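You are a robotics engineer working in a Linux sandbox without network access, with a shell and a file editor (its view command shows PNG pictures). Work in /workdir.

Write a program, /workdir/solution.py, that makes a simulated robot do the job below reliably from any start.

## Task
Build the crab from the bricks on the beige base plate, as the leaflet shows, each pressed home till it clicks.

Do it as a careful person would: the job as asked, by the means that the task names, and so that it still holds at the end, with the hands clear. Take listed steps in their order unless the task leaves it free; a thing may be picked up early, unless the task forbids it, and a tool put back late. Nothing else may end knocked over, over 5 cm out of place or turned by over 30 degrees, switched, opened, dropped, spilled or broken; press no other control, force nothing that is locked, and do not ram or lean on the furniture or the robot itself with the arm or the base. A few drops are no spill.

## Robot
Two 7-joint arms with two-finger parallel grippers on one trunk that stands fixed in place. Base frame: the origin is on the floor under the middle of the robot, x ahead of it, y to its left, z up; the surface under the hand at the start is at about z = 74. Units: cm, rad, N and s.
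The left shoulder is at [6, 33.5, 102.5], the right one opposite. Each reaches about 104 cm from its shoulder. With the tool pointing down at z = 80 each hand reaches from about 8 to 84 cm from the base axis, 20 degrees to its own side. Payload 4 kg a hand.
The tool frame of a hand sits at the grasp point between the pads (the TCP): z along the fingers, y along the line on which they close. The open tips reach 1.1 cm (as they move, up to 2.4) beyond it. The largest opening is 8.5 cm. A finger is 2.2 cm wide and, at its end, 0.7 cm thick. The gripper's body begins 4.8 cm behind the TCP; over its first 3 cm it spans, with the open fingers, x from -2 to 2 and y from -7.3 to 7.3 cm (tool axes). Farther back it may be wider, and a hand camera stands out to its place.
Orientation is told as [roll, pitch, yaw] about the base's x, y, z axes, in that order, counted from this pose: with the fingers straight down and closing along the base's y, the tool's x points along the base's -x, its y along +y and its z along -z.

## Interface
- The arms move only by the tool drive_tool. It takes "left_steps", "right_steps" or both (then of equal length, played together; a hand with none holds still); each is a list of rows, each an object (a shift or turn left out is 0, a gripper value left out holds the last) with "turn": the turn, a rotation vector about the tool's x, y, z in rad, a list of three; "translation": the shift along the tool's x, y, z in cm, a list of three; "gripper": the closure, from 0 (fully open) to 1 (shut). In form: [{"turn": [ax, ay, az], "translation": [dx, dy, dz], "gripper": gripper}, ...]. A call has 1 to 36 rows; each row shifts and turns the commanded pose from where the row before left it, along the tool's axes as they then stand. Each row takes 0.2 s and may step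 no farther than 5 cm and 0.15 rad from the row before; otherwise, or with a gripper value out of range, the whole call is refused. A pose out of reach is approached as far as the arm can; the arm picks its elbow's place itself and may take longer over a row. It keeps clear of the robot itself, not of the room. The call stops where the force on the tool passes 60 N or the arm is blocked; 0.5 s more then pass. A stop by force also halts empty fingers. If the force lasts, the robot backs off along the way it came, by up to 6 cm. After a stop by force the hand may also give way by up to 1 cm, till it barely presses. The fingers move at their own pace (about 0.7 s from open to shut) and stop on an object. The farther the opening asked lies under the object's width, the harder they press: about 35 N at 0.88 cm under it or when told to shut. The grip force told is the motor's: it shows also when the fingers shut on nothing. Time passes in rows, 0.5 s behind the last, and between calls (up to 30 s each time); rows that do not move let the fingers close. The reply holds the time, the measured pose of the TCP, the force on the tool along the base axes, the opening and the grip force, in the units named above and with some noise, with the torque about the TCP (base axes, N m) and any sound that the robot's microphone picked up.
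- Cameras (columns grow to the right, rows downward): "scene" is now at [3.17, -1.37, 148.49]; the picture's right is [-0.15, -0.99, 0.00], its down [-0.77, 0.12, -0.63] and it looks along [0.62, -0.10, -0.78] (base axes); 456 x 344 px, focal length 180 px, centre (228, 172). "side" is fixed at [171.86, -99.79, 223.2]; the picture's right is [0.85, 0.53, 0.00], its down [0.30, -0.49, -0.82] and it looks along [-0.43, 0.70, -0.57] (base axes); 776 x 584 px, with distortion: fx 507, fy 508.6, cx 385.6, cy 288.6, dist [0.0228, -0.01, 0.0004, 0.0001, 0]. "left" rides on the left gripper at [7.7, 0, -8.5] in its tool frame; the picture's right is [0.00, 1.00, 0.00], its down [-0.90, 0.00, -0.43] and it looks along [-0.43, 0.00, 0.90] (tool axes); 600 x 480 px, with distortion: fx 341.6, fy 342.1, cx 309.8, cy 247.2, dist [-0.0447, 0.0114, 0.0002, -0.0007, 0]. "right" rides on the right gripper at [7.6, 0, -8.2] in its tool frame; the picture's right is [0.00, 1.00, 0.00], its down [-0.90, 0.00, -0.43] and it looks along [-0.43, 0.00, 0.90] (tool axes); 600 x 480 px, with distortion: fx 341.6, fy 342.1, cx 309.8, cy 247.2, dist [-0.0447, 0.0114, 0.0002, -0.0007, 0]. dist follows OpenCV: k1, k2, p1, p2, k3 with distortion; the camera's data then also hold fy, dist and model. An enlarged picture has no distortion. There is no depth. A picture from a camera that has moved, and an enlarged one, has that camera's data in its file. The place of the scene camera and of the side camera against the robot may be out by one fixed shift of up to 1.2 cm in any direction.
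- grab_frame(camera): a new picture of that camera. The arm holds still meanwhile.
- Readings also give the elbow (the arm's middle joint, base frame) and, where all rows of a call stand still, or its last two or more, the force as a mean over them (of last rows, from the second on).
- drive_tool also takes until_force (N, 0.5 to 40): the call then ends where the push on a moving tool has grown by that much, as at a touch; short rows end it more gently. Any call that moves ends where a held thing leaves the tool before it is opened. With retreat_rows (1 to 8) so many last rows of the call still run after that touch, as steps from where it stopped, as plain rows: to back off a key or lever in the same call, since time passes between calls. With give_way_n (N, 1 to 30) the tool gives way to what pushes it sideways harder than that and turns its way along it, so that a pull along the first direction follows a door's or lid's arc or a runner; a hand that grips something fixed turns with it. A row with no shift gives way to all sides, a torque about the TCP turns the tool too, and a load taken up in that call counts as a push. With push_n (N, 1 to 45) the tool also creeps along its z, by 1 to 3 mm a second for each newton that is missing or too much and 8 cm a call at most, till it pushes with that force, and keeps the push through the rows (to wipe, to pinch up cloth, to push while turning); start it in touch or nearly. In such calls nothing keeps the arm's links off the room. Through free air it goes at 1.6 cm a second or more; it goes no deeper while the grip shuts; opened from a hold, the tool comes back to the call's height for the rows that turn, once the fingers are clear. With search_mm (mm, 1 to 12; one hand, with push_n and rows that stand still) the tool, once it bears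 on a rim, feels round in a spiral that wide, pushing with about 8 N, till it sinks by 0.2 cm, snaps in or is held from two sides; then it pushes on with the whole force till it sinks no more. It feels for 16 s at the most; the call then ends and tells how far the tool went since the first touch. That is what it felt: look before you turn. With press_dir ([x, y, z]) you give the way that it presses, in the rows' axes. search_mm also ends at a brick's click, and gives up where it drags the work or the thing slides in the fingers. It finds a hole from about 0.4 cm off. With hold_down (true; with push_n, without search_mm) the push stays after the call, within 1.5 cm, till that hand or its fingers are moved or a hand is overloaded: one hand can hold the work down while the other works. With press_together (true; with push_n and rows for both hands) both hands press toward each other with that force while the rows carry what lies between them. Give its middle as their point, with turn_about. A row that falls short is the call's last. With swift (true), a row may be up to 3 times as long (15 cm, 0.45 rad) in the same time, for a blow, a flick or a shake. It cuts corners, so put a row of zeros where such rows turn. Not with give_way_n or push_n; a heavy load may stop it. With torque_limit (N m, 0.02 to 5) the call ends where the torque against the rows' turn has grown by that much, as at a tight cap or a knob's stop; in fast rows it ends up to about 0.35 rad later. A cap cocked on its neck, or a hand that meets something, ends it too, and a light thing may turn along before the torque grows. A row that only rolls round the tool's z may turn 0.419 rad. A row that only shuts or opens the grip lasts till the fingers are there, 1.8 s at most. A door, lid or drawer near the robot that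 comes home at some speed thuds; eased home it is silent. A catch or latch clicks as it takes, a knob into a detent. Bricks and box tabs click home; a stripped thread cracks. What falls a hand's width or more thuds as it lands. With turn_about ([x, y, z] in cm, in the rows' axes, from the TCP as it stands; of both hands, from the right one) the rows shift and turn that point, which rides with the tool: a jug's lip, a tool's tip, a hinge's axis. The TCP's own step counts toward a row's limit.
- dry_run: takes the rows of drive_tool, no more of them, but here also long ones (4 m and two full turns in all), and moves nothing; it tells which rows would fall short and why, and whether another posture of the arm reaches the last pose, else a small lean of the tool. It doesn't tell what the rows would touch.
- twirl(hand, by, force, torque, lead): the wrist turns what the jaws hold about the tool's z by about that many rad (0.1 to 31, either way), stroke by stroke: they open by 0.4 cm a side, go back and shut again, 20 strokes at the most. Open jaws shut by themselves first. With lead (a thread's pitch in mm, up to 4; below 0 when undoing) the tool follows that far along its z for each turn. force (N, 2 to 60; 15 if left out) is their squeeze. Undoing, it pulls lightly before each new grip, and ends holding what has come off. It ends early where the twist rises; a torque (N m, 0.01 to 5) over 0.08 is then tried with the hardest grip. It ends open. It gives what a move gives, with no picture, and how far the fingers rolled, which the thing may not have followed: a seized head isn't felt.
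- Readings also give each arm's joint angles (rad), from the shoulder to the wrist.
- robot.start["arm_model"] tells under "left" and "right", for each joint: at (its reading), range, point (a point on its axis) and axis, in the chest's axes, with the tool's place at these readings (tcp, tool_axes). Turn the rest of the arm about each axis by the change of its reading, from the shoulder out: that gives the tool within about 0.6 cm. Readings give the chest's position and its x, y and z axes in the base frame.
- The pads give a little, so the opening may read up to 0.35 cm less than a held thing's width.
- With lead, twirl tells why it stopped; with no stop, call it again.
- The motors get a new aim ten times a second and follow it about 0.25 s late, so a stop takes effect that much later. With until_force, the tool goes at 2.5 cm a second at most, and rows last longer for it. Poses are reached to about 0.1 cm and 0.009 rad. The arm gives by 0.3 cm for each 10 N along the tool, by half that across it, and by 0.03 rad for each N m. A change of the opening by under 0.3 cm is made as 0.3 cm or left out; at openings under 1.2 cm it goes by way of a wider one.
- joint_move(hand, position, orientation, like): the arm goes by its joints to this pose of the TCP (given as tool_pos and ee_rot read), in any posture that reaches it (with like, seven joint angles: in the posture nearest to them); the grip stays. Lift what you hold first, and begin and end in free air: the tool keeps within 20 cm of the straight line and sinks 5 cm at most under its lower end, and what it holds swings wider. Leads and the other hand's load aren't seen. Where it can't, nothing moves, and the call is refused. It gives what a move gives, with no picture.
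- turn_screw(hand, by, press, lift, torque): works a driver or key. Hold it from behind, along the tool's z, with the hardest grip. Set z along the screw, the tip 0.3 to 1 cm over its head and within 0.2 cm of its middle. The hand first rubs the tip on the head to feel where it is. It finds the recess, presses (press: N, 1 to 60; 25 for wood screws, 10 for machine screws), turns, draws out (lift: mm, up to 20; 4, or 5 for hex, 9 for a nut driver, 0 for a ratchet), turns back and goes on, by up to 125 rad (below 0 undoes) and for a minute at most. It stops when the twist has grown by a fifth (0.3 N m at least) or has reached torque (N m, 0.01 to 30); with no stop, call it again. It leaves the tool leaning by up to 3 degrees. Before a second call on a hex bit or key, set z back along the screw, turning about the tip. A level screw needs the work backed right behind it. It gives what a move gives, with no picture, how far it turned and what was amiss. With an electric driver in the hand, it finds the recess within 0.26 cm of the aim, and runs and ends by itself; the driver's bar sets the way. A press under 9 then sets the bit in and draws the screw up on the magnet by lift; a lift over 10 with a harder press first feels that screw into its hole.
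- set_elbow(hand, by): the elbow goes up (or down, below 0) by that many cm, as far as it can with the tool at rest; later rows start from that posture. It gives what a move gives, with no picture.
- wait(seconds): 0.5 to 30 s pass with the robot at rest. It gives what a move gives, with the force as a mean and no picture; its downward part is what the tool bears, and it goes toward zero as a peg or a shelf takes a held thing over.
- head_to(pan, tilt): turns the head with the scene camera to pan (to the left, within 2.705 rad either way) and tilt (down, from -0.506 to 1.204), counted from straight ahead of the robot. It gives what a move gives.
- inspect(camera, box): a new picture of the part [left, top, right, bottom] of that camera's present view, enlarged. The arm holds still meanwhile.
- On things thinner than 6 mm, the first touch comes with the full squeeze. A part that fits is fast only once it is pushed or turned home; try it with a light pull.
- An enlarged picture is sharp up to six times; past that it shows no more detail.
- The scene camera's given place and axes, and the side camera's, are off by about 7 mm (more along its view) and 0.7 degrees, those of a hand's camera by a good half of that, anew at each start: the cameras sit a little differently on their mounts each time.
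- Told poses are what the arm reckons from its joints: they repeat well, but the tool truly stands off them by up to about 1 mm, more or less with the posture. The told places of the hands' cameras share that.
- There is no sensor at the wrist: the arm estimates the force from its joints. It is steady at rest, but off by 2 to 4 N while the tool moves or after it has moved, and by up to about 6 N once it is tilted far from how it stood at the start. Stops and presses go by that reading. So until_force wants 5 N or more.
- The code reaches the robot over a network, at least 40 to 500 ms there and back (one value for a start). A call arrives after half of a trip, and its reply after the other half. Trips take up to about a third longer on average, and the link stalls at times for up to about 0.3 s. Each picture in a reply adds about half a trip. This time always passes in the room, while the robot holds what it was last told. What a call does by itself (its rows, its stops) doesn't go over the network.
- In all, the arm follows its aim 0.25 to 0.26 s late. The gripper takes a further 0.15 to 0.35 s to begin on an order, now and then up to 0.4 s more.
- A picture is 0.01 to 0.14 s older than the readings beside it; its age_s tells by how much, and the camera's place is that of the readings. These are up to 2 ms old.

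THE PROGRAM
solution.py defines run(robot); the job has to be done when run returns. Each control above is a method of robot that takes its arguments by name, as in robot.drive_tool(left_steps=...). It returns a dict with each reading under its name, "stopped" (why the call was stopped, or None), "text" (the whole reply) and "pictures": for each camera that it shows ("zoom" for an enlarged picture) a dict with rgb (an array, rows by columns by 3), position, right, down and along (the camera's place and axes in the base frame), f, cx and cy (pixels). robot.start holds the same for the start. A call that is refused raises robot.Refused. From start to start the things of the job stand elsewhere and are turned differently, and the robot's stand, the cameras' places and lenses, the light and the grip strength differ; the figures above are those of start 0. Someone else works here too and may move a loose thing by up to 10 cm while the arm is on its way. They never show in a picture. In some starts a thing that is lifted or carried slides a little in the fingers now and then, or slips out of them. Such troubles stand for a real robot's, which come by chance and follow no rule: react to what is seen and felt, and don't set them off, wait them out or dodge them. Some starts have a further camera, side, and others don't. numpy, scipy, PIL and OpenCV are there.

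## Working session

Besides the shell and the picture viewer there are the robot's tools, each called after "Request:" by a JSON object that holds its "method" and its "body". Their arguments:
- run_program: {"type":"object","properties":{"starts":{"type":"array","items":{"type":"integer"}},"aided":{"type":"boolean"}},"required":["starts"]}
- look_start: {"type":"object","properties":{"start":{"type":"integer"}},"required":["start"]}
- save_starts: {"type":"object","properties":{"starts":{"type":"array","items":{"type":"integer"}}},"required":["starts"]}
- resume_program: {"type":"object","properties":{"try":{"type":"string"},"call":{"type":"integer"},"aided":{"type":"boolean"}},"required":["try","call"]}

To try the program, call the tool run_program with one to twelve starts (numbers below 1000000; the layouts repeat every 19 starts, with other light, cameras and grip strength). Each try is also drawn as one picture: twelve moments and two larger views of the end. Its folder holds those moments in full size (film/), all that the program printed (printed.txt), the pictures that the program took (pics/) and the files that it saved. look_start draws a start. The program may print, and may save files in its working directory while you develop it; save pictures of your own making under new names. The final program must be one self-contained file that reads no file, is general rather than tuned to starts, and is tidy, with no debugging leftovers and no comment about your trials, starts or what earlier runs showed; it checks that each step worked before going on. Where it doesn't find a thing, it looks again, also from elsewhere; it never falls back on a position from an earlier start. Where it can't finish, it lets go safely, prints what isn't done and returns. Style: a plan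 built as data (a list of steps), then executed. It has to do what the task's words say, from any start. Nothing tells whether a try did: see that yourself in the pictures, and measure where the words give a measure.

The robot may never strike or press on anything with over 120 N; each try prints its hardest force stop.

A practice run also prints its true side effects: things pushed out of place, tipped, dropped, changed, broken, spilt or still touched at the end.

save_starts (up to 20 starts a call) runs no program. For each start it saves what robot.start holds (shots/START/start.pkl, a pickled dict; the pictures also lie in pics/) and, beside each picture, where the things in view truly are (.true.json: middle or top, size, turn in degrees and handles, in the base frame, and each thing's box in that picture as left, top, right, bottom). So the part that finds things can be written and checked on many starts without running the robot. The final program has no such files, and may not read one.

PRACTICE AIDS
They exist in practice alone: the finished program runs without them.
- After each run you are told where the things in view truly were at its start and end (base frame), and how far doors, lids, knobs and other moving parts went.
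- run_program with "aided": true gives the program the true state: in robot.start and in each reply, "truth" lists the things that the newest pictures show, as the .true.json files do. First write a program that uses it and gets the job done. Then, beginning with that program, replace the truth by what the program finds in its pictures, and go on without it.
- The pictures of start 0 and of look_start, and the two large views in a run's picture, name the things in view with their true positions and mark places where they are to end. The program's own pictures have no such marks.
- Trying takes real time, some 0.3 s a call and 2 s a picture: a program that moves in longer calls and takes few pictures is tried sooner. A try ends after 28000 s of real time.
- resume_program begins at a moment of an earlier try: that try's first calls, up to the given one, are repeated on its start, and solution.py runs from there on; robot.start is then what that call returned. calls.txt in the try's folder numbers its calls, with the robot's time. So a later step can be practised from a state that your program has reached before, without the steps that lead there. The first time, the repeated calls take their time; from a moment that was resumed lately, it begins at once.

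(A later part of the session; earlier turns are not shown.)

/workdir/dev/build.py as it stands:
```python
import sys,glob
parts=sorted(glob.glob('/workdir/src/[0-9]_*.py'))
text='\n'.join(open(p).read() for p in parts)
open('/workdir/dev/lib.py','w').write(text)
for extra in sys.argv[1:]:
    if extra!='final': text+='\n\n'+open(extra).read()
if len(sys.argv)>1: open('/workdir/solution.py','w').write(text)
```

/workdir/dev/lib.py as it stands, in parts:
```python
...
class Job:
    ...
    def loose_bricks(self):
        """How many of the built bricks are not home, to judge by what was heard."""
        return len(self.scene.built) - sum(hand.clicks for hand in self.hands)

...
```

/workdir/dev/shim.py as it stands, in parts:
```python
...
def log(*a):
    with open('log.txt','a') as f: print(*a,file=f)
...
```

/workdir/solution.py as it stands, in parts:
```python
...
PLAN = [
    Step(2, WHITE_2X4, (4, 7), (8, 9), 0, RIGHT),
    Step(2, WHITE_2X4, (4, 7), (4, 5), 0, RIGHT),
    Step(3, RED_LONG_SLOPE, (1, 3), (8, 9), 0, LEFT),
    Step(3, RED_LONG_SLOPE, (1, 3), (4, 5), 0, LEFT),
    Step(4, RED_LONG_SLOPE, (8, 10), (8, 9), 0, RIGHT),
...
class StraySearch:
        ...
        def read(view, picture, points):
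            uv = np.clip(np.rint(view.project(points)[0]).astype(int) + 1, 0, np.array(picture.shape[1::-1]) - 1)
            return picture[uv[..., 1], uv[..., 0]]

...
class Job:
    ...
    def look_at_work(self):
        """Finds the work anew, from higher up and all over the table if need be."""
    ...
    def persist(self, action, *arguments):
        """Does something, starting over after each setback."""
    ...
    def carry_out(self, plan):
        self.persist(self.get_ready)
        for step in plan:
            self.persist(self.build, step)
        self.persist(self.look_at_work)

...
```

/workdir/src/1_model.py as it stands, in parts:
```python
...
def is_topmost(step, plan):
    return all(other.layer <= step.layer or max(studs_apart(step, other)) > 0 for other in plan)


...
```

```bash
cd /workdir && cat src/1_model.py; cat dev/_recheck.py; cat dev/R
```

```text
"""Builds the brick crab on the beige base plate, step by step as the leaflet shows.

The hand cameras find the bricks by colour and measure them by fitting their edges. The arm
nearer to the plate builds; the other one fetches the bricks that the first cannot reach.
Lengths are in cm, angles in rad, forces in N; a pose is a 4 x 4 matrix in the base frame.
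"""
import contextlib
import itertools
from collections import namedtuple

import cv2
import numpy as np
from scipy.optimize import least_squares
from scipy.spatial import ConvexHull
from scipy.spatial.transform import Rotation

# ------------------------------------------------------------------ geometry

UP = np.array([0.0, 0.0, 1.0])


def pose(position=(0, 0, 0), rotation=np.eye(3)):
    T = np.eye(4)
    T[:3, :3], T[:3, 3] = rotation, position
    return T


def turn(vector):
    return Rotation.from_rotvec(vector).as_matrix()


def turn_vector(rotation):
    return Rotation.from_matrix(rotation).as_rotvec()


def flat(x, y, z, yaw):
    return pose((x, y, z), turn((0, 0, yaw)))


def yaw_of(T):
    return np.arctan2(T[1, 0], T[0, 0])


def tilt_of(T):
    return np.arccos(np.clip(T[2, 2], -1, 1))


def wrap(angle, period=2 * np.pi):
    return (angle + period / 2) % period - period / 2


def apply(T, points):
    return np.asarray(points) @ T[:3, :3].T + T[:3, 3]


def shifted(T, vector):
    return pose(T[:3, 3] + vector, T[:3, :3])


def at_height(T, z):
    return shifted(T, (z - T[2, 3]) * UP)


def nudged(T, step):
    """T after a shift step[:3] and a turn step[3:] about its own origin, along the base axes."""
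    return pose(T[:3, 3] + step[:3], turn(step[3:]) @ T[:3, :3])


def step_between(A, B):
    return np.r_[B[:3, 3] - A[:3, 3], turn_vector(B[:3, :3] @ A[:3, :3].T)]


def apart(A, B):
    return np.linalg.norm(A[:2, 3] - B[:2, 3])


# ------------------------------------------------------------------ the bricks

PITCH, BRICK_H, PLATE_H, TOE_H, PLAY = 1.6, 1.92, 0.64, 0.64, 0.02
STUD_H, STUD_R, BORE_R, TUBE_R, WALL = 0.42, 0.465, 0.29, 0.66, 0.31
OTHER, TABLE, RED, ORANGE, BEIGE, WHITE, BLACK, UNSEEN = range(8)


class Shape:
    """A convex body with hollow studs on top and tubes below, its origin in the middle of its underside."""

    def __init__(self, corners, studs, tubes=()):
        self.corners = np.array(corners, float)
        self.size = self.corners.max(axis=0) + STUD_H * UP
        self.radius = np.linalg.norm(self.corners[:, :2], axis=1).max()
        self.studs = np.array([(x, y, self.size[2]) for x, y in studs])
        ring = np.array([(np.cos(a), np.sin(a), 0) for a in np.arange(16) * np.pi / 8])
        self.outer = np.vstack([self.corners] + [stud + STUD_R * ring[::2] for stud in self.studs])
        self.outer = self.outer[ConvexHull(self.outer).vertices]
        self.hull = hull = ConvexHull(self.corners)
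        self.planes = np.unique(hull.equations.round(6), axis=0)
        # Samples along all edges: point, direction, and the normals of the two faces that meet.
        samples = []
        for i, face in enumerate(hull.simplices):
            for k, j in enumerate(hull.neighbors[i]):
                normals = hull.equations[[i, j], :3]
                if i < j and normals[0] @ normals[1] < 0.9999:
                    a, b = self.corners[np.delete(face, k)]
                    length = np.linalg.norm(b - a)
                    count = max(1, int(length / 0.15))
                    samples += [(a + (b - a) * (n + 0.5) / count, (b - a) / length, *normals) for n in range(count)]
        self.body_samples = len(samples)
        samples += [(point - WALL * (a + b + UP), tangent, -UP, -(a + b + UP)) for point, tangent, a, b in samples[::2]
                    if point[2] < 0.01 and abs(point @ tangent) < self.size @ abs(tangent) - WALL]
        circles = [(stud, UP, STUD_R, BORE_R) for stud in self.studs]
        circles += [((x, y, 0), -UP, TUBE_R, STUD_R) for x, y in tubes]
        samples += [(centre + radius * out, np.cross(UP, out), face, side * out)
                    for centre, face, *radii in circles for radius, side in zip(radii, (1, -1)) for out in ring]
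        self.points, self.tangents, self.face1, self.face2 = np.array(samples).transpose(1, 0, 2)

    def skin(self, random, count):
        """Points strewn over the body's faces, with their normals and the area that each stands for."""
        triangles = self.corners[self.hull.simplices]
        areas = np.linalg.norm(np.cross(*(triangles[:, 1:] - triangles[:, :1]).transpose(1, 0, 2)), axis=1) / 2
        faces = np.searchsorted(np.cumsum(areas), (np.arange(count) + 0.5) / count * areas.sum())
        points = (random.dirichlet((1, 1, 1), count)[..., None] * triangles[faces]).sum(axis=1)
        return points, self.hull.equations[faces, :3], np.full(count, areas.sum() / count)


def block(nx, ny, height=BRICK_H, sloped=False):
    """A brick of nx by ny studs; a sloped one falls toward +x and keeps one row of studs."""
    hx, hy = nx * PITCH / 2 - PLAY, ny * PITCH / 2 - PLAY
    top = [(PITCH - nx * PITCH / 2, height), (hx, TOE_H)] if sloped else [(hx, height)]
    side = [(-hx, 0), (-hx, height), *top, (hx, 0)]
    studs = [((i - (nx - 1) / 2) * PITCH, (j - (ny - 1) / 2) * PITCH)
             for i in range(1 if sloped else nx) for j in range(ny)]
    tubes = [((i - nx / 2) * PITCH, (j - ny / 2) * PITCH)
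             for i in range(1, nx) for j in range(1, ny) if height == BRICK_H]
    return Shape([(x, y, z) for x, z in side for y in (-hy, hy)], studs, tubes)


def cylinder():
    """A round brick, less what its rounded rims take off its contour."""
    r, angles = PITCH / 2 - 2 * PLAY, np.arange(64) * np.pi / 32
    return Shape([(r * np.cos(a), r * np.sin(a), z) for a in angles for z in (2 * PLAY, BRICK_H)], [(0, 0)])


# period: the least turn about z after which the brick looks the same; hold: where along x it is gripped.
Kind = namedtuple('Kind', 'name colour shape period hold')
PLATE = Kind('beige base plate', BEIGE, block(12, 10, PLATE_H), np.pi, 0)
HAND_OVER = Kind('place for handing over', TABLE, block(6, 6), np.pi, 0)
WHITE_2X4 = Kind('white 2x4 brick', WHITE, block(4, 2), np.pi, 0)
WHITE_2X2 = Kind('white 2x2 brick', WHITE, block(2, 2), np.pi / 2, 0)
ORANGE_2X4 = Kind('orange 2x4 brick', ORANGE, block(4, 2), np.pi, 0)
ORANGE_SLOPE = Kind('orange 2x2 sloped brick', ORANGE, block(2, 2, sloped=True), 2 * np.pi, -0.3)
RED_2X4 = Kind('red 2x4 brick', RED, block(4, 2), np.pi, 0)
RED_2X6 = Kind('red 2x6 brick', RED, block(6, 2), np.pi, 0)
RED_LONG_SLOPE = Kind('red 2x3 sloped brick', RED, block(3, 2, sloped=True), 2 * np.pi, -0.6)
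RED_WIDE_SLOPE = Kind('red 2x4 sloped brick', RED, block(2, 4, sloped=True), 2 * np.pi, -0.25)
BLACK_ROUND = Kind('black round brick', BLACK, cylinder(), np.pi / 6, 0)
KINDS = [WHITE_2X4, WHITE_2X2, ORANGE_2X4, ORANGE_SLOPE, RED_2X4, RED_2X6, RED_LONG_SLOPE, RED_WIDE_SLOPE, BLACK_ROUND]

# ------------------------------------------------------------------ the plan

# Columns count from the left and rows from the front of the leaflet's view from above. facing is
# the way a brick's x points. A brick that goes right beside a neighbour is held by its studs.
Step = namedtuple('Step', 'number kind columns rows layer facing by_studs', defaults=[False])
RIGHT, BACK, LEFT, FRONT = 0, np.pi / 2, np.pi, -np.pi / 2
PLAN = [
    Step(2, WHITE_2X4, (4, 7), (8, 9), 0, RIGHT),
    Step(2, WHITE_2X4, (4, 7), (4, 5), 0, RIGHT),
    Step(3, RED_LONG_SLOPE, (1, 3), (8, 9), 0, LEFT),
    Step(3, RED_LONG_SLOPE, (1, 3), (4, 5), 0, LEFT),
    Step(4, RED_LONG_SLOPE, (8, 10), (8, 9), 0, RIGHT),
    Step(4, RED_LONG_SLOPE, (8, 10), (4, 5), 0, RIGHT),
    Step(5, ORANGE_2X4, (2, 3), (0, 3), 0, BACK),
    Step(5, ORANGE_2X4, (8, 9), (0, 3), 0, BACK),
    Step(6, ORANGE_SLOPE, (2, 3), (0, 1), 1, FRONT),
    Step(6, ORANGE_SLOPE, (8, 9), (0, 1), 1, FRONT),
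    Step(7, RED_2X6, (5, 6), (4, 9), 1, BACK),
    Step(8, RED_2X6, (3, 4), (4, 9), 1, BACK, by_studs=True),
    Step(8, RED_2X6, (7, 8), (4, 9), 1, BACK, by_studs=True),
    Step(9, RED_2X4, (5, 6), (6, 9), 2, BACK),
    Step(10, RED_WIDE_SLOPE, (3, 4), (6, 9), 2, LEFT),
    Step(10, RED_WIDE_SLOPE, (7, 8), (6, 9), 2, RIGHT),
    Step(11, WHITE_2X2, (3, 4), (4, 5), 2, BACK),
    Step(11, WHITE_2X2, (7, 8), (4, 5), 2, BACK),
    Step(12, BLACK_ROUND, (4, 4), (4, 4), 3, BACK),
    Step(12, BLACK_ROUND, (7, 7), (4, 4), 3, BACK),
]


def seat_of(step):
    """The pose of a step's brick on the plate."""
    return flat((np.mean(step.columns) - 5.5) * PITCH, (np.mean(step.rows) - 4.5) * PITCH,
                PLATE_H + step.layer * BRICK_H, step.facing)


def studs_apart(step, other):
    """By how many columns, and by how many rows, two bricks are apart; under 1 where they overlap."""
    return [max(a[0] - b[1], b[0] - a[1]) for a, b in ((step.columns, other.columns), (step.rows, other.rows))]


def is_topmost(step, plan):
    return all(other.layer <= step.layer or max(studs_apart(step, other)) > 0 for other in plan)


def open_side(step, built):
    """The way (plate axes) that leads off the bricks which the step's brick will touch sideways."""
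    way = np.zeros(3)
    for other in (s for s in built if s.layer == step.layer):
        gaps = studs_apart(step, other)
        for axis in (0, 1):
            if gaps[axis] == 1 and gaps[1 - axis] < 1:
                way[axis] = np.sign((seat_of(step) - seat_of(other))[axis, 3])
    return way

# ---- practice hook: after the build, press the top bricks again; a click means that one had come loose
def HOOK(job):
    Job.carry_out(job,PLAN)
    hand=job.builder
    for i in (18,19,14,15,13,8,9):
        step=PLAN[i]; hand.clicked=False
        seat=job.scene.work@seat_of(step); place=press_places(step.kind)[0]
        spin=np.pi*(abs(wrap(yaw_of(hand.aim@FINGERS_DOWN)-yaw_of(seat)))>np.pi/2)
        tool=seat@upright(*(place+tip_length(0)*UP),spin)
        if not hand.reaches(tool): tool=seat@upright(*(place+tip_length(0)*UP),spin+np.pi)
        hand.move(at_height(hand.aim,88),at_height(tool,88),0)
        hand.move(shifted(tool,1.3*UP),rest=1); hand.feel(tool,.4); z=hand.tool[2,3]-tool[2,3]
        hand.push(15 if i>17 else 22 if i<10 else 36)
        log('RECHECK',i,'click' if hand.clicked else 'quiet','%.2f %.2f'%(z,hand.tool[2,3]-tool[2,3]))
        hand.move(shifted(hand.aim,3*UP))
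    hand.move(at_height(hand.aim,88)); job.look_at_work()
#!/usr/bin/env python
# per-brick summary of runs:  R [-v] runs/...
import sys,re,ast
verbose='-v' in sys.argv
for run in [a for a in sys.argv[1:] if a!='-v']:
    L=open(run+'/log.txt').read().split('\n')
    built=0; rows={}; last=''
    fmax=0
    for l in L:
        m=re.match(r'== state (\d+) built (\d+)',l)
        if m: built=int(m.group(2)); rows.setdefault(built,dict(at=m.group(1),click=0,press=0,off='',F=0,ev=[],rings=0))
        r=rows.get(built) or rows.setdefault(-1,dict(at=0,click=0,press=0,off='',F=0,ev=[],rings=0))
        m=re.match(r'    \.(\d+) (\d+) \w (\d+).*F (\[.*?\]) w ([\d.]+) ([\d.]+)',l)
        if m:
            F=ast.literal_eval(m.group(4)); r['F']=max(r['F'],F[2]); fmax=max(fmax,sum(f*f for f in F)**.5); t=m.group(2); n=m.group(1)
            if 'click' in l: r['click']+=1; r['at_click']=F[2]
            if 'pop' in l: r['ev'].append('POP#'+n)
            if 'thud' in l: r['ev'].append('thud#'+n)
            if 'held thing' in l: r['ev'].append('left#'+n)
            if last=='find_studs' and int(m.group(3))>15: r['rings']+=1
            if float(m.group(5))>1.2 and float(m.group(6))>15: grip=m.group(6)
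        if l.startswith('> '): last=l.split()[1]
        if l.startswith('> press'): r['press']+=1
        if l.startswith('< stand_back'): r['off']=re.sub(r' +',' ',l[13:])
        if 'OTHER' in l: r['ev'].append(l.strip())
        if l.startswith('!!'): r['ev'].append('#%s '%n+l[3:].replace('trying again, as ','').replace(' brick',''))
        if l.startswith(('Traceback','  File')) or 'Error' in l: r['ev'].append(l)
    print(run,'t',t,'grip',grip,'Fmax %.0f'%fmax,[l for l in L if l.startswith('end')])
    print('  clicks',''.join(str(r['click']) for b,r in sorted(rows.items()) if b>=0),'presses',''.join(str(r['press']) for b,r in sorted(rows.items()) if b>=0),'rings',''.join(str(min(9,r['rings'])) for b,r in sorted(rows.items()) if b>=0))
    for b,r in sorted(rows.items()):
        if verbose: print('  ',b,'#%s'%r['at'],'F',r['F'],r['off'],*r['ev'])
        elif r['ev']: print('  ',b,'; '.join(r['ev'])[:600])
```

```bash
cd /workdir && cat > dev/_recheck.py <<'EOF'
# ---- practice hook: after the build, press the top bricks again; a click means that one had come loose
def HOOK(job):
    Job.carry_out(job,PLAN)
    log('!! LOOSE',job.loose_bricks())
    for step in reversed(PLAN):
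        if is_topmost(step,PLAN):
            before=job.builder.clicks
            job.persist(job.press_again,step)
            if job.builder.clicks!=before: log('!! RECHECK',PLAN.index(step),job.builder.clicks-before)
    job.look_at_work()
EOF
python dev/build.py dev/shim.py dev/_recheck.py && python -c "import ast;ast.parse(open('solution.py').read())"
```

```text
(no output)
```

Request:
{"method": "run_program", "body": {"starts": [112,113,114,115,116,117], "aided": true}}

```text
start 112: the program ran to its end; ended at 1537 s after 758 calls; force stops 0; side effects: none; picture: runs/038_start112/film.png
truly, at the start (base frame, cm): beige base plate middle [67.7, -14.6, 74.5], turned -84.0 degrees; white two-by-four brick middle [71.4, 27.5, 75.2], turned 91.0 degrees; white two-by-four brick middle [69.4, 2.1, 75.2], turned -80.0 degrees; red two-by-three sloped brick middle [55.5, -47.0, 75.2], turned -118.0 degrees; red two-by-three sloped brick middle [80.0, 18.1, 75.2], turned -78.0 degrees; red two-by-three sloped brick middle [78.0, -34.1, 75.2], turned 109.0 degrees; red two-by-three sloped brick middle [63.1, -48.1, 75.2], turned -78.0 degrees; orange two-by-four brick middle [77.2, 1.2, 75.2], turned -64.0 degrees; orange two-by-four brick middle [56.0, 0.6, 75.2], turned 88.0 degrees; orange two-by-two sloped brick middle [55.1, -29.6, 75.2], turned 88.0 degrees; orange two-by-two sloped brick middle [78.6, 9.2, 75.2], turned -74.0 degrees; red two-by-six brick middle [71.3, -31.6, 75.2], turned -88.0 degrees; red two-by-six brick middle [64.6, -33.2, 75.2], turned -88.0 degrees; red two-by-six brick middle [65.6, 16.0, 75.2], turned -101.0 degrees; red two-by-four brick middle [82.4, 28.3, 75.2], turned 124.0 degrees; red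 two-by-four sloped brick middle [63.3, 28.8, 75.2], turned -1.0 degrees
truly, at the end (base frame, cm): beige base plate middle [61.5, -14.0, 74.5], turned -83.0 degrees; white two-by-four brick middle [67.8, -13.2, 75.8], turned -83.0 degrees; white two-by-four brick middle [61.5, -14.0, 75.8], turned -83.0 degrees; red two-by-three sloped brick middle [67.2, -7.7, 75.8], turned 97.0 degrees; red two-by-three sloped brick middle [62.1, -19.5, 75.8], turned -83.0 degrees; red two-by-three sloped brick middle [68.5, -18.8, 75.8], turned -83.0 degrees; red two-by-three sloped brick middle [60.8, -8.4, 75.8], turned 96.0 degrees; orange two-by-four brick middle [57.2, -19.3, 75.8], turned 7.0 degrees; orange two-by-four brick middle [56.2, -9.7, 75.8], turned 7.0 degrees; orange two-by-two sloped brick middle [54.6, -9.9, 77.7], turned -173.0 degrees; orange two-by-two sloped brick middle [55.7, -19.5, 77.7], turned -173.0 degrees; red two-by-six brick middle [64.3, -10.4, 77.7], turned 6.0 degrees; red two-by-six brick middle [64.6, -13.6, 77.7], turned 6.0 degrees; red two-by-six brick middle [65.0, -16.8, 77.7], turned 7.0 degrees; red two-by-four brick middle [66.2, -13.4, 79.6], turned -174.0 degrees; red two-by-four sloped brick middle [66.6, -16.6, 79.7], turned -83.0 degrees
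trying again, as the red 2x3 sloped brick slipped out of the fingers
trying again, as the orange 2x2 sloped brick slipped out of the fingers
trying again, as the orange 2x2 sloped brick slipped out of the fingers

start 113: the program ran to its end; ended at 1509 s after 732 calls; force stops 0; side effects: none; picture: runs/038_start113/film.png
truly, at the start (base frame, cm): beige base plate middle [69.5, -14.0, 74.5], turned -125.0 degrees; white two-by-four brick middle [84.3, 19.3, 75.2], turned 79.0 degrees; white two-by-four brick middle [71.1, 11.4, 75.2], turned -61.0 degrees; red two-by-three sloped brick middle [67.7, -50.6, 75.2], turned -68.0 degrees; red two-by-three sloped brick middle [78.1, 20.1, 75.2], turned -114.0 degrees; red two-by-three sloped brick middle [80.9, -33.5, 75.2], turned 91.0 degrees; red two-by-three sloped brick middle [60.6, -44.9, 75.2], turned -88.0 degrees; orange two-by-four brick middle [79.4, 8.8, 75.2], turned -87.0 degrees; orange two-by-four brick middle [60.1, 10.6, 75.2], turned 78.0 degrees; orange two-by-two sloped brick middle [54.8, -30.2, 75.2], turned 97.0 degrees; orange two-by-two sloped brick middle [70.3, 18.7, 75.2], turned -83.0 degrees; red two-by-six brick middle [71.7, -33.2, 75.2], turned -88.0 degrees; red two-by-six brick middle [64.6, -34.0, 75.2], turned -101.0 degrees; red two-by-six brick middle [52.1, 12.7, 75.2], turned -93.0 degrees; red two-by-four brick middle [78.5, 28.8, 75.2], turned 96.0 degrees; red two-by-four sloped brick middle [71.6, 28.7, 75.2], turned 9.0 degrees
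truly, at the end (base frame, cm): beige base plate middle [61.0, -12.3, 74.5], turned -131.0 degrees; white two-by-four brick middle [61.0, -12.3, 75.8], turned 49.0 degrees; white two-by-four brick middle [65.8, -16.6, 75.8], turned -131.0 degrees; red two-by-three sloped brick middle [64.8, -8.1, 75.8], turned 49.0 degrees; red two-by-three sloped brick middle [62.1, -20.8, 75.8], turned -131.0 degrees; red two-by-three sloped brick middle [57.3, -16.5, 75.8], turned -132.0 degrees; red two-by-three sloped brick middle [69.6, -12.4, 75.8], turned 49.0 degrees; orange two-by-four brick middle [54.3, -12.7, 75.8], turned 139.0 degrees; orange two-by-four brick middle [60.6, -5.5, 75.8], turned -41.0 degrees; orange two-by-two sloped brick middle [59.4, -4.5, 77.7], turned 139.0 degrees; orange two-by-two sloped brick middle [53.1, -11.7, 77.7], turned 139.0 degrees; red two-by-six brick middle [65.6, -12.0, 77.7], turned -41.0 degrees; red two-by-six brick middle [63.4, -14.4, 77.7], turned -41.0 degrees; red two-by-six brick middle [61.3, -16.8, 77.7], turned -41.0 degrees; red two-by-four brick middle [64.6, -15.5, 79.6], turned 139.0 degrees; red two-by-four sloped brick middle [62.5, -17.9, 79.7], turned -131.0 degrees
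trying again, as the white 2x4 brick is not where it was seen
trying again, as the orange 2x4 brick slipped out of the fingers
trying again, as the red 2x6 brick slipped out of the fingers

start 114: the program ran to its end; ended at 1290 s after 719 calls; force stops 0; side effects: none; picture: runs/038_start114/film.png
truly, at the start (base frame, cm): beige base plate middle [73.2, -11.7, 74.5], turned -109.0 degrees; white two-by-four brick middle [71.0, 26.2, 75.2], turned 81.0 degrees; white two-by-four brick middle [72.0, 11.1, 75.2], turned -96.0 degrees; red two-by-three sloped brick middle [71.3, -50.0, 75.2], turned -76.0 degrees; red two-by-three sloped brick middle [79.3, 17.2, 75.2], turned -66.0 degrees; red two-by-three sloped brick middle [75.0, -30.1, 75.2], turned 60.0 degrees; red two-by-three sloped brick middle [60.7, -46.5, 75.2], turned -77.0 degrees; orange two-by-four brick middle [78.1, 8.6, 75.2], turned -74.0 degrees; orange two-by-four brick middle [55.0, 8.2, 75.2], turned 96.0 degrees; orange two-by-two sloped brick middle [54.8, -30.0, 75.2], turned 73.0 degrees; orange two-by-two sloped brick middle [71.1, 19.5, 75.2], turned -89.0 degrees; red two-by-six brick middle [83.6, -29.8, 75.2], turned -86.0 degrees; red two-by-six brick middle [66.8, -33.2, 75.2], turned -84.0 degrees; red two-by-six brick middle [65.4, 15.7, 75.2], turned -85.0 degrees; red two-by-four brick middle [87.2, 26.6, 75.2], turned 66.0 degrees; red two-by-four sloped brick middle [64.6, 28.3, 75.2], turned -10.0 degrees
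truly, at the end (base frame, cm): beige base plate middle [61.0, -10.2, 74.5], turned -109.0 degrees; white two-by-four brick middle [61.0, -10.2, 75.8], turned -109.0 degrees; white two-by-four brick middle [67.0, -12.3, 75.8], turned -109.0 degrees; red two-by-three sloped brick middle [65.2, -17.6, 75.8], turned -109.0 degrees; red two-by-three sloped brick middle [59.1, -15.5, 75.8], turned -109.0 degrees; red two-by-three sloped brick middle [68.8, -7.0, 75.8], turned 71.0 degrees; red two-by-three sloped brick middle [62.8, -5.0, 75.8], turned 71.0 degrees; orange two-by-four brick middle [54.9, -13.2, 75.8], turned -19.0 degrees; orange two-by-four brick middle [58.0, -4.1, 75.8], turned 161.0 degrees; orange two-by-two sloped brick middle [56.5, -3.6, 77.7], turned 161.0 degrees; orange two-by-two sloped brick middle [53.3, -12.7, 77.7], turned 161.0 degrees; red two-by-six brick middle [62.9, -14.3, 77.7], turned -19.0 degrees; red two-by-six brick middle [64.0, -11.3, 77.7], turned -19.0 degrees; red two-by-six brick middle [65.0, -8.3, 77.7], turned 161.0 degrees; red two-by-four brick middle [65.5, -11.8, 79.6], turned -19.0 degrees; red two-by-four sloped brick middle [64.5, -14.8, 79.7], turned -109.0 degrees
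trying again, as the fingers missed the white 2x4 brick

start 115: the program ran to its end; ended at 1500 s after 776 calls; force stops 0; side effects: none; picture: runs/038_start115/film.png
truly, at the start (base frame, cm): beige base plate middle [66.4, -10.5, 74.5], turned -64.0 degrees; white two-by-four brick middle [70.9, 30.0, 75.2], turned 71.0 degrees; white two-by-four brick middle [71.6, 9.9, 75.2], turned -94.0 degrees; red two-by-three sloped brick middle [61.9, -52.0, 75.2], turned -82.0 degrees; red two-by-three sloped brick middle [76.4, 20.5, 75.2], turned -98.0 degrees; red two-by-three sloped brick middle [78.5, -33.5, 75.2], turned 121.0 degrees; red two-by-three sloped brick middle [63.9, -43.0, 75.2], turned -89.0 degrees; orange two-by-four brick middle [80.2, 8.8, 75.2], turned -86.0 degrees; orange two-by-four brick middle [59.6, 11.2, 75.2], turned 103.0 degrees; orange two-by-two sloped brick middle [55.0, -26.6, 75.2], turned 94.0 degrees; orange two-by-two sloped brick middle [71.3, 18.5, 75.2], turned -90.0 degrees; red two-by-six brick middle [70.6, -33.1, 75.2], turned -86.0 degrees; red two-by-six brick middle [63.8, -33.0, 75.2], turned -89.0 degrees; red two-by-six brick middle [66.5, 16.4, 75.2], turned -88.0 degrees; red two-by-four brick middle [84.3, 22.1, 75.2], turned 57.0 degrees; red two-by-four sloped brick middle [64.4, 30.8, 75.2], turned -9.0 degrees
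truly, at the end (base frame, cm): beige base plate middle [61.7, -9.0, 74.5], turned -59.0 degrees; white two-by-four brick middle [61.7, -9.0, 75.8], turned 121.0 degrees; white two-by-four brick middle [67.1, -5.7, 75.8], turned -59.0 degrees; red two-by-three sloped brick middle [58.8, -4.2, 75.8], turned 121.0 degrees; red two-by-three sloped brick middle [64.5, -13.8, 75.8], turned -59.0 degrees; red two-by-three sloped brick middle [70.0, -10.5, 75.8], turned -59.0 degrees; red two-by-three sloped brick middle [64.3, -0.9, 75.8], turned 121.0 degrees; orange two-by-four brick middle [60.0, -15.6, 75.8], turned -149.0 degrees; orange two-by-four brick middle [55.1, -7.3, 75.8], turned 31.0 degrees; orange two-by-two sloped brick middle [53.7, -8.2, 77.7], turned -149.0 degrees; orange two-by-two sloped brick middle [58.6, -16.4, 77.7], turned -149.0 degrees; red two-by-six brick middle [62.7, -4.6, 77.7], turned -149.0 degrees; red two-by-six brick middle [64.4, -7.3, 77.7], turned -149.0 degrees; red two-by-six brick middle [66.0, -10.1, 77.7], turned -149.0 degrees; red two-by-four brick middle [65.8, -6.5, 79.6], turned 31.0 degrees; red two-by-four sloped brick middle [67.4, -9.2, 79.7], turned -59.0 degrees
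trying again, as the fingers missed the white 2x4 brick
trying again, as the white 2x4 brick is not where it was seen
trying again, as something lies where the red 2x6 brick was to go
trying again, as the red 2x4 sloped brick slipped out of the fingers

start 116: the program ran to its end; ended at 1258 s after 697 calls; force stops 0; side effects: none; picture: runs/038_start116/film.png
truly, at the start (base frame, cm): beige base plate middle [75.0, -11.2, 74.5], turned -116.0 degrees; white two-by-four brick middle [70.9, 29.6, 75.2], turned 103.0 degrees; white two-by-four brick middle [71.0, 7.5, 75.2], turned -76.0 degrees; red two-by-three sloped brick middle [53.7, -48.9, 75.2], turned -64.0 degrees; red two-by-three sloped brick middle [78.1, 21.8, 75.2], turned -104.0 degrees; red two-by-three sloped brick middle [79.7, -28.8, 75.2], turned 85.0 degrees; red two-by-three sloped brick middle [61.1, -44.4, 75.2], turned -91.0 degrees; orange two-by-four brick middle [81.9, 9.4, 75.2], turned -76.0 degrees; orange two-by-four brick middle [55.2, 5.1, 75.2], turned 70.0 degrees; orange two-by-two sloped brick middle [59.7, -36.2, 75.2], turned 47.0 degrees; orange two-by-two sloped brick middle [71.4, 16.0, 75.2], turned -68.0 degrees; red two-by-six brick middle [72.0, -31.9, 75.2], turned -85.0 degrees; red two-by-six brick middle [66.2, -33.0, 75.2], turned -94.0 degrees; red two-by-six brick middle [64.7, 9.4, 75.2], turned -82.0 degrees; red two-by-four brick middle [91.0, 17.8, 75.2], turned 86.0 degrees; red two-by-four sloped brick middle [64.7, 25.1, 75.2], turned 6.0 degrees
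truly, at the end (base frame, cm): beige base plate middle [61.5, -11.9, 74.5], turned -120.0 degrees; white two-by-four brick middle [67.0, -15.2, 75.8], turned 60.0 degrees; white two-by-four brick middle [61.5, -11.9, 75.8], turned -120.0 degrees; red two-by-three sloped brick middle [64.3, -7.1, 75.8], turned 60.0 degrees; red two-by-three sloped brick middle [58.6, -16.8, 75.8], turned -120.0 degrees; red two-by-three sloped brick middle [64.2, -20.0, 75.8], turned -120.0 degrees; red two-by-three sloped brick middle [69.8, -10.3, 75.8], turned 60.0 degrees; orange two-by-four brick middle [54.9, -13.7, 75.8], turned -30.0 degrees; orange two-by-four brick middle [59.7, -5.4, 75.8], turned -30.0 degrees; orange two-by-two sloped brick middle [58.4, -4.6, 77.7], turned 150.0 degrees; orange two-by-two sloped brick middle [53.5, -12.9, 77.7], turned 150.0 degrees; red two-by-six brick middle [65.8, -10.8, 77.7], turned -30.0 degrees; red two-by-six brick middle [64.2, -13.6, 77.7], turned -30.0 degrees; red two-by-six brick middle [62.6, -16.3, 77.7], turned 150.0 degrees; red two-by-four brick middle [65.6, -14.4, 79.6], turned -30.0 degrees; red two-by-four sloped brick middle [64.0, -17.1, 79.7], turned -120.0 degrees

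start 117: the program ran to its end; ended at 1509 s after 761 calls; force stops 0; side effects: none; picture: runs/038_start117/film.png
truly, at the start (base frame, cm): beige base plate middle [71.3, -13.4, 74.5], turned -112.0 degrees; white two-by-four brick middle [71.1, 28.9, 75.2], turned 81.0 degrees; white two-by-four brick middle [71.8, 8.1, 75.2], turned -80.0 degrees; red two-by-three sloped brick middle [66.5, -51.6, 75.2], turned -74.0 degrees; red two-by-three sloped brick middle [87.8, 14.3, 75.2], turned -89.0 degrees; red two-by-three sloped brick middle [81.4, -34.0, 75.2], turned 69.0 degrees; red two-by-three sloped brick middle [60.3, -46.2, 75.2], turned -105.0 degrees; orange two-by-four brick middle [81.0, 4.1, 75.2], turned -70.0 degrees; orange two-by-four brick middle [55.8, 4.0, 75.2], turned 76.0 degrees; orange two-by-two sloped brick middle [53.6, -30.8, 75.2], turned 98.0 degrees; orange two-by-two sloped brick middle [72.8, 21.0, 75.2], turned -106.0 degrees; red two-by-six brick middle [71.5, -32.3, 75.2], turned -87.0 degrees; red two-by-six brick middle [65.8, -31.6, 75.2], turned -89.0 degrees; red two-by-six brick middle [64.7, 9.6, 75.2], turned -94.0 degrees; red two-by-four brick middle [89.0, 25.3, 75.2], turned 128.0 degrees; red two-by-four sloped brick middle [62.9, 29.7, 75.2], turned -2.0 degrees
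truly, at the end (base frame, cm): beige base plate middle [60.6, -13.0, 74.5], turned -111.0 degrees; white two-by-four brick middle [66.5, -15.3, 75.8], turned 69.0 degrees; white two-by-four brick middle [60.5, -13.0, 75.8], turned -111.0 degrees; red two-by-three sloped brick middle [62.6, -7.8, 75.8], turned 69.0 degrees; red two-by-three sloped brick middle [58.5, -18.2, 75.8], turned -112.0 degrees; red two-by-three sloped brick middle [64.5, -20.6, 75.8], turned -111.0 degrees; red two-by-three sloped brick middle [68.5, -10.1, 75.8], turned 69.0 degrees; orange two-by-four brick middle [54.3, -15.7, 75.8], turned -21.0 degrees; orange two-by-four brick middle [57.8, -6.8, 75.8], turned -21.0 degrees; orange two-by-two sloped brick middle [56.3, -6.2, 77.7], turned 159.0 degrees; orange two-by-two sloped brick middle [52.8, -15.1, 77.7], turned 159.0 degrees; red two-by-six brick middle [64.7, -11.2, 77.7], turned -21.0 degrees; red two-by-six brick middle [63.5, -14.2, 77.7], turned -21.0 degrees; red two-by-six brick middle [62.4, -17.2, 77.7], turned -21.0 degrees; red two-by-four brick middle [65.0, -14.8, 79.6], turned 159.0 degrees; red two-by-four sloped brick middle [63.8, -17.7, 79.7], turned -111.0 degrees
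trying again, as the red 2x3 sloped brick slipped out of the fingers
trying again, as the red 2x4 brick slipped out of the fingers
trying again, as the black round brick slipped out of the fingers
```

```bash
cd /workdir && dev/R runs/038_*
```

```text
runs/038_start112 t 1536 grip 23.7 Fmax 46 ['end #758 1998s real, cpu 273']
  clicks 11111111111111111111 presses 000000001101100011115 rings 11111111111111211111
   3 left#133; #134 the red 2x3 sloped slipped out of the fingers
   9 left#296; #297 the orange 2x2 sloped slipped out of the fingers; left#309; #310 the orange 2x2 sloped slipped out of the fingers
   19 #662 LOOSE 0
runs/038_start113 t 1508 grip 41.9 Fmax 49 ['end #732 1943s real, cpu 223']
  clicks 11111111111111111111 presses 000000001101100011115 rings 31111111111111111111
   0 #54 the white 2x4 is not where it was seen
   7 left#244; #245 the orange 2x4 slipped out of the fingers
   12 left#387; #388 the red 2x6 slipped out of the fingers
   19 #634 LOOSE 0
runs/038_start114 t 1290 grip 29.1 Fmax 47 ['end #719 1675s real, cpu 181']
  clicks 11111111111111111111 presses 000000001101100011115 rings 22111111311111111111
   0 #67 the fingers missed the white 2x4
   19 #624 LOOSE 0
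runs/038_start115 t 1500 grip 26.0 Fmax 49 ['end #776 1949s real, cpu 223']
  clicks 11111111111111111111 presses 000000001101101011115 rings 11111111111111111111
   0 #58 the fingers missed the white 2x4; #63 the white 2x4 is not where it was seen
   9 #311 something lies where the red 2x6 was to go
   15 left#505; #506 the red 2x4 sloped slipped out of the fingers
   19 #679 LOOSE 0
runs/038_start116 t 1258 grip 42.9 Fmax 46 ['end #697 1686s real, cpu 175']
  clicks 11111111111111111111 presses 000000001101100011115 rings 11111111111111111111
   19 #601 LOOSE 0
runs/038_start117 t 1509 grip 30.0 Fmax 46 ['end #761 2022s real, cpu 248']
  clicks 11111111111111111111 presses 000000001101100011115 rings 11115111111111111121
   5 left#199; #200 the red 2x3 sloped slipped out of the fingers
   13 left#431; #432 the red 2x4 slipped out of the fingers
   19 left#610; #611 the black round slipped out of the fingers; #666 LOOSE 0
```

View /workdir/runs/038_start115/film.png

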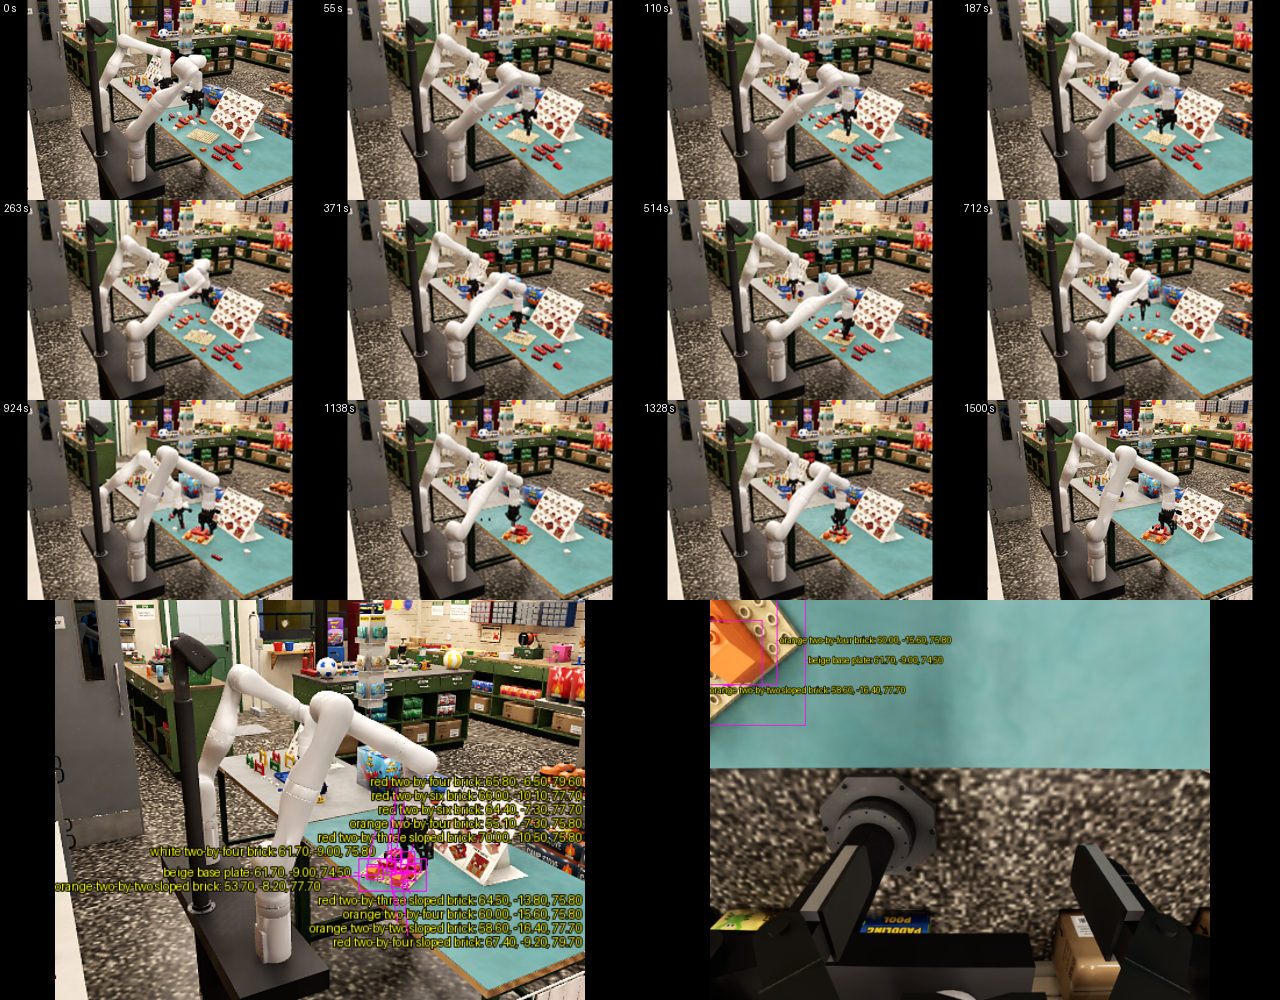

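```bash
cd /workdir && ls runs/038_start115 runs/038_start115/film | head -50; ls runs/038_start115/pics | tail -5
```

```text
runs/038_start115:
calls.txt
film
film.png
log.txt
pics
printed.txt
solution.py
state_141.pkl
state_159.pkl
state_177.pkl
state_203.pkl
state_231.pkl
state_249.pkl
state_277.pkl
state_302.pkl
state_319.pkl
state_353.pkl
state_372.pkl
state_402.pkl
state_42.pkl
state_441.pkl
state_470.pkl
state_498.pkl
state_506.pkl
state_512.pkl
state_540.pkl
state_566.pkl
state_601.pkl
state_61.pkl
state_639.pkl
state_67.pkl
state_96.pkl
views.txt

runs/038_start115/film:
00_0s.png
01_55s.png
02_110s.png
03_187s.png
04_263s.png
05_371s.png
06_514s.png
07_712s.png
08_924s.png
09_1138s.png
10_1328s.png
11_1500s.png
820_zoom.png
822_zoom.json
822_zoom.png
833_zoom.json
833_zoom.png
```

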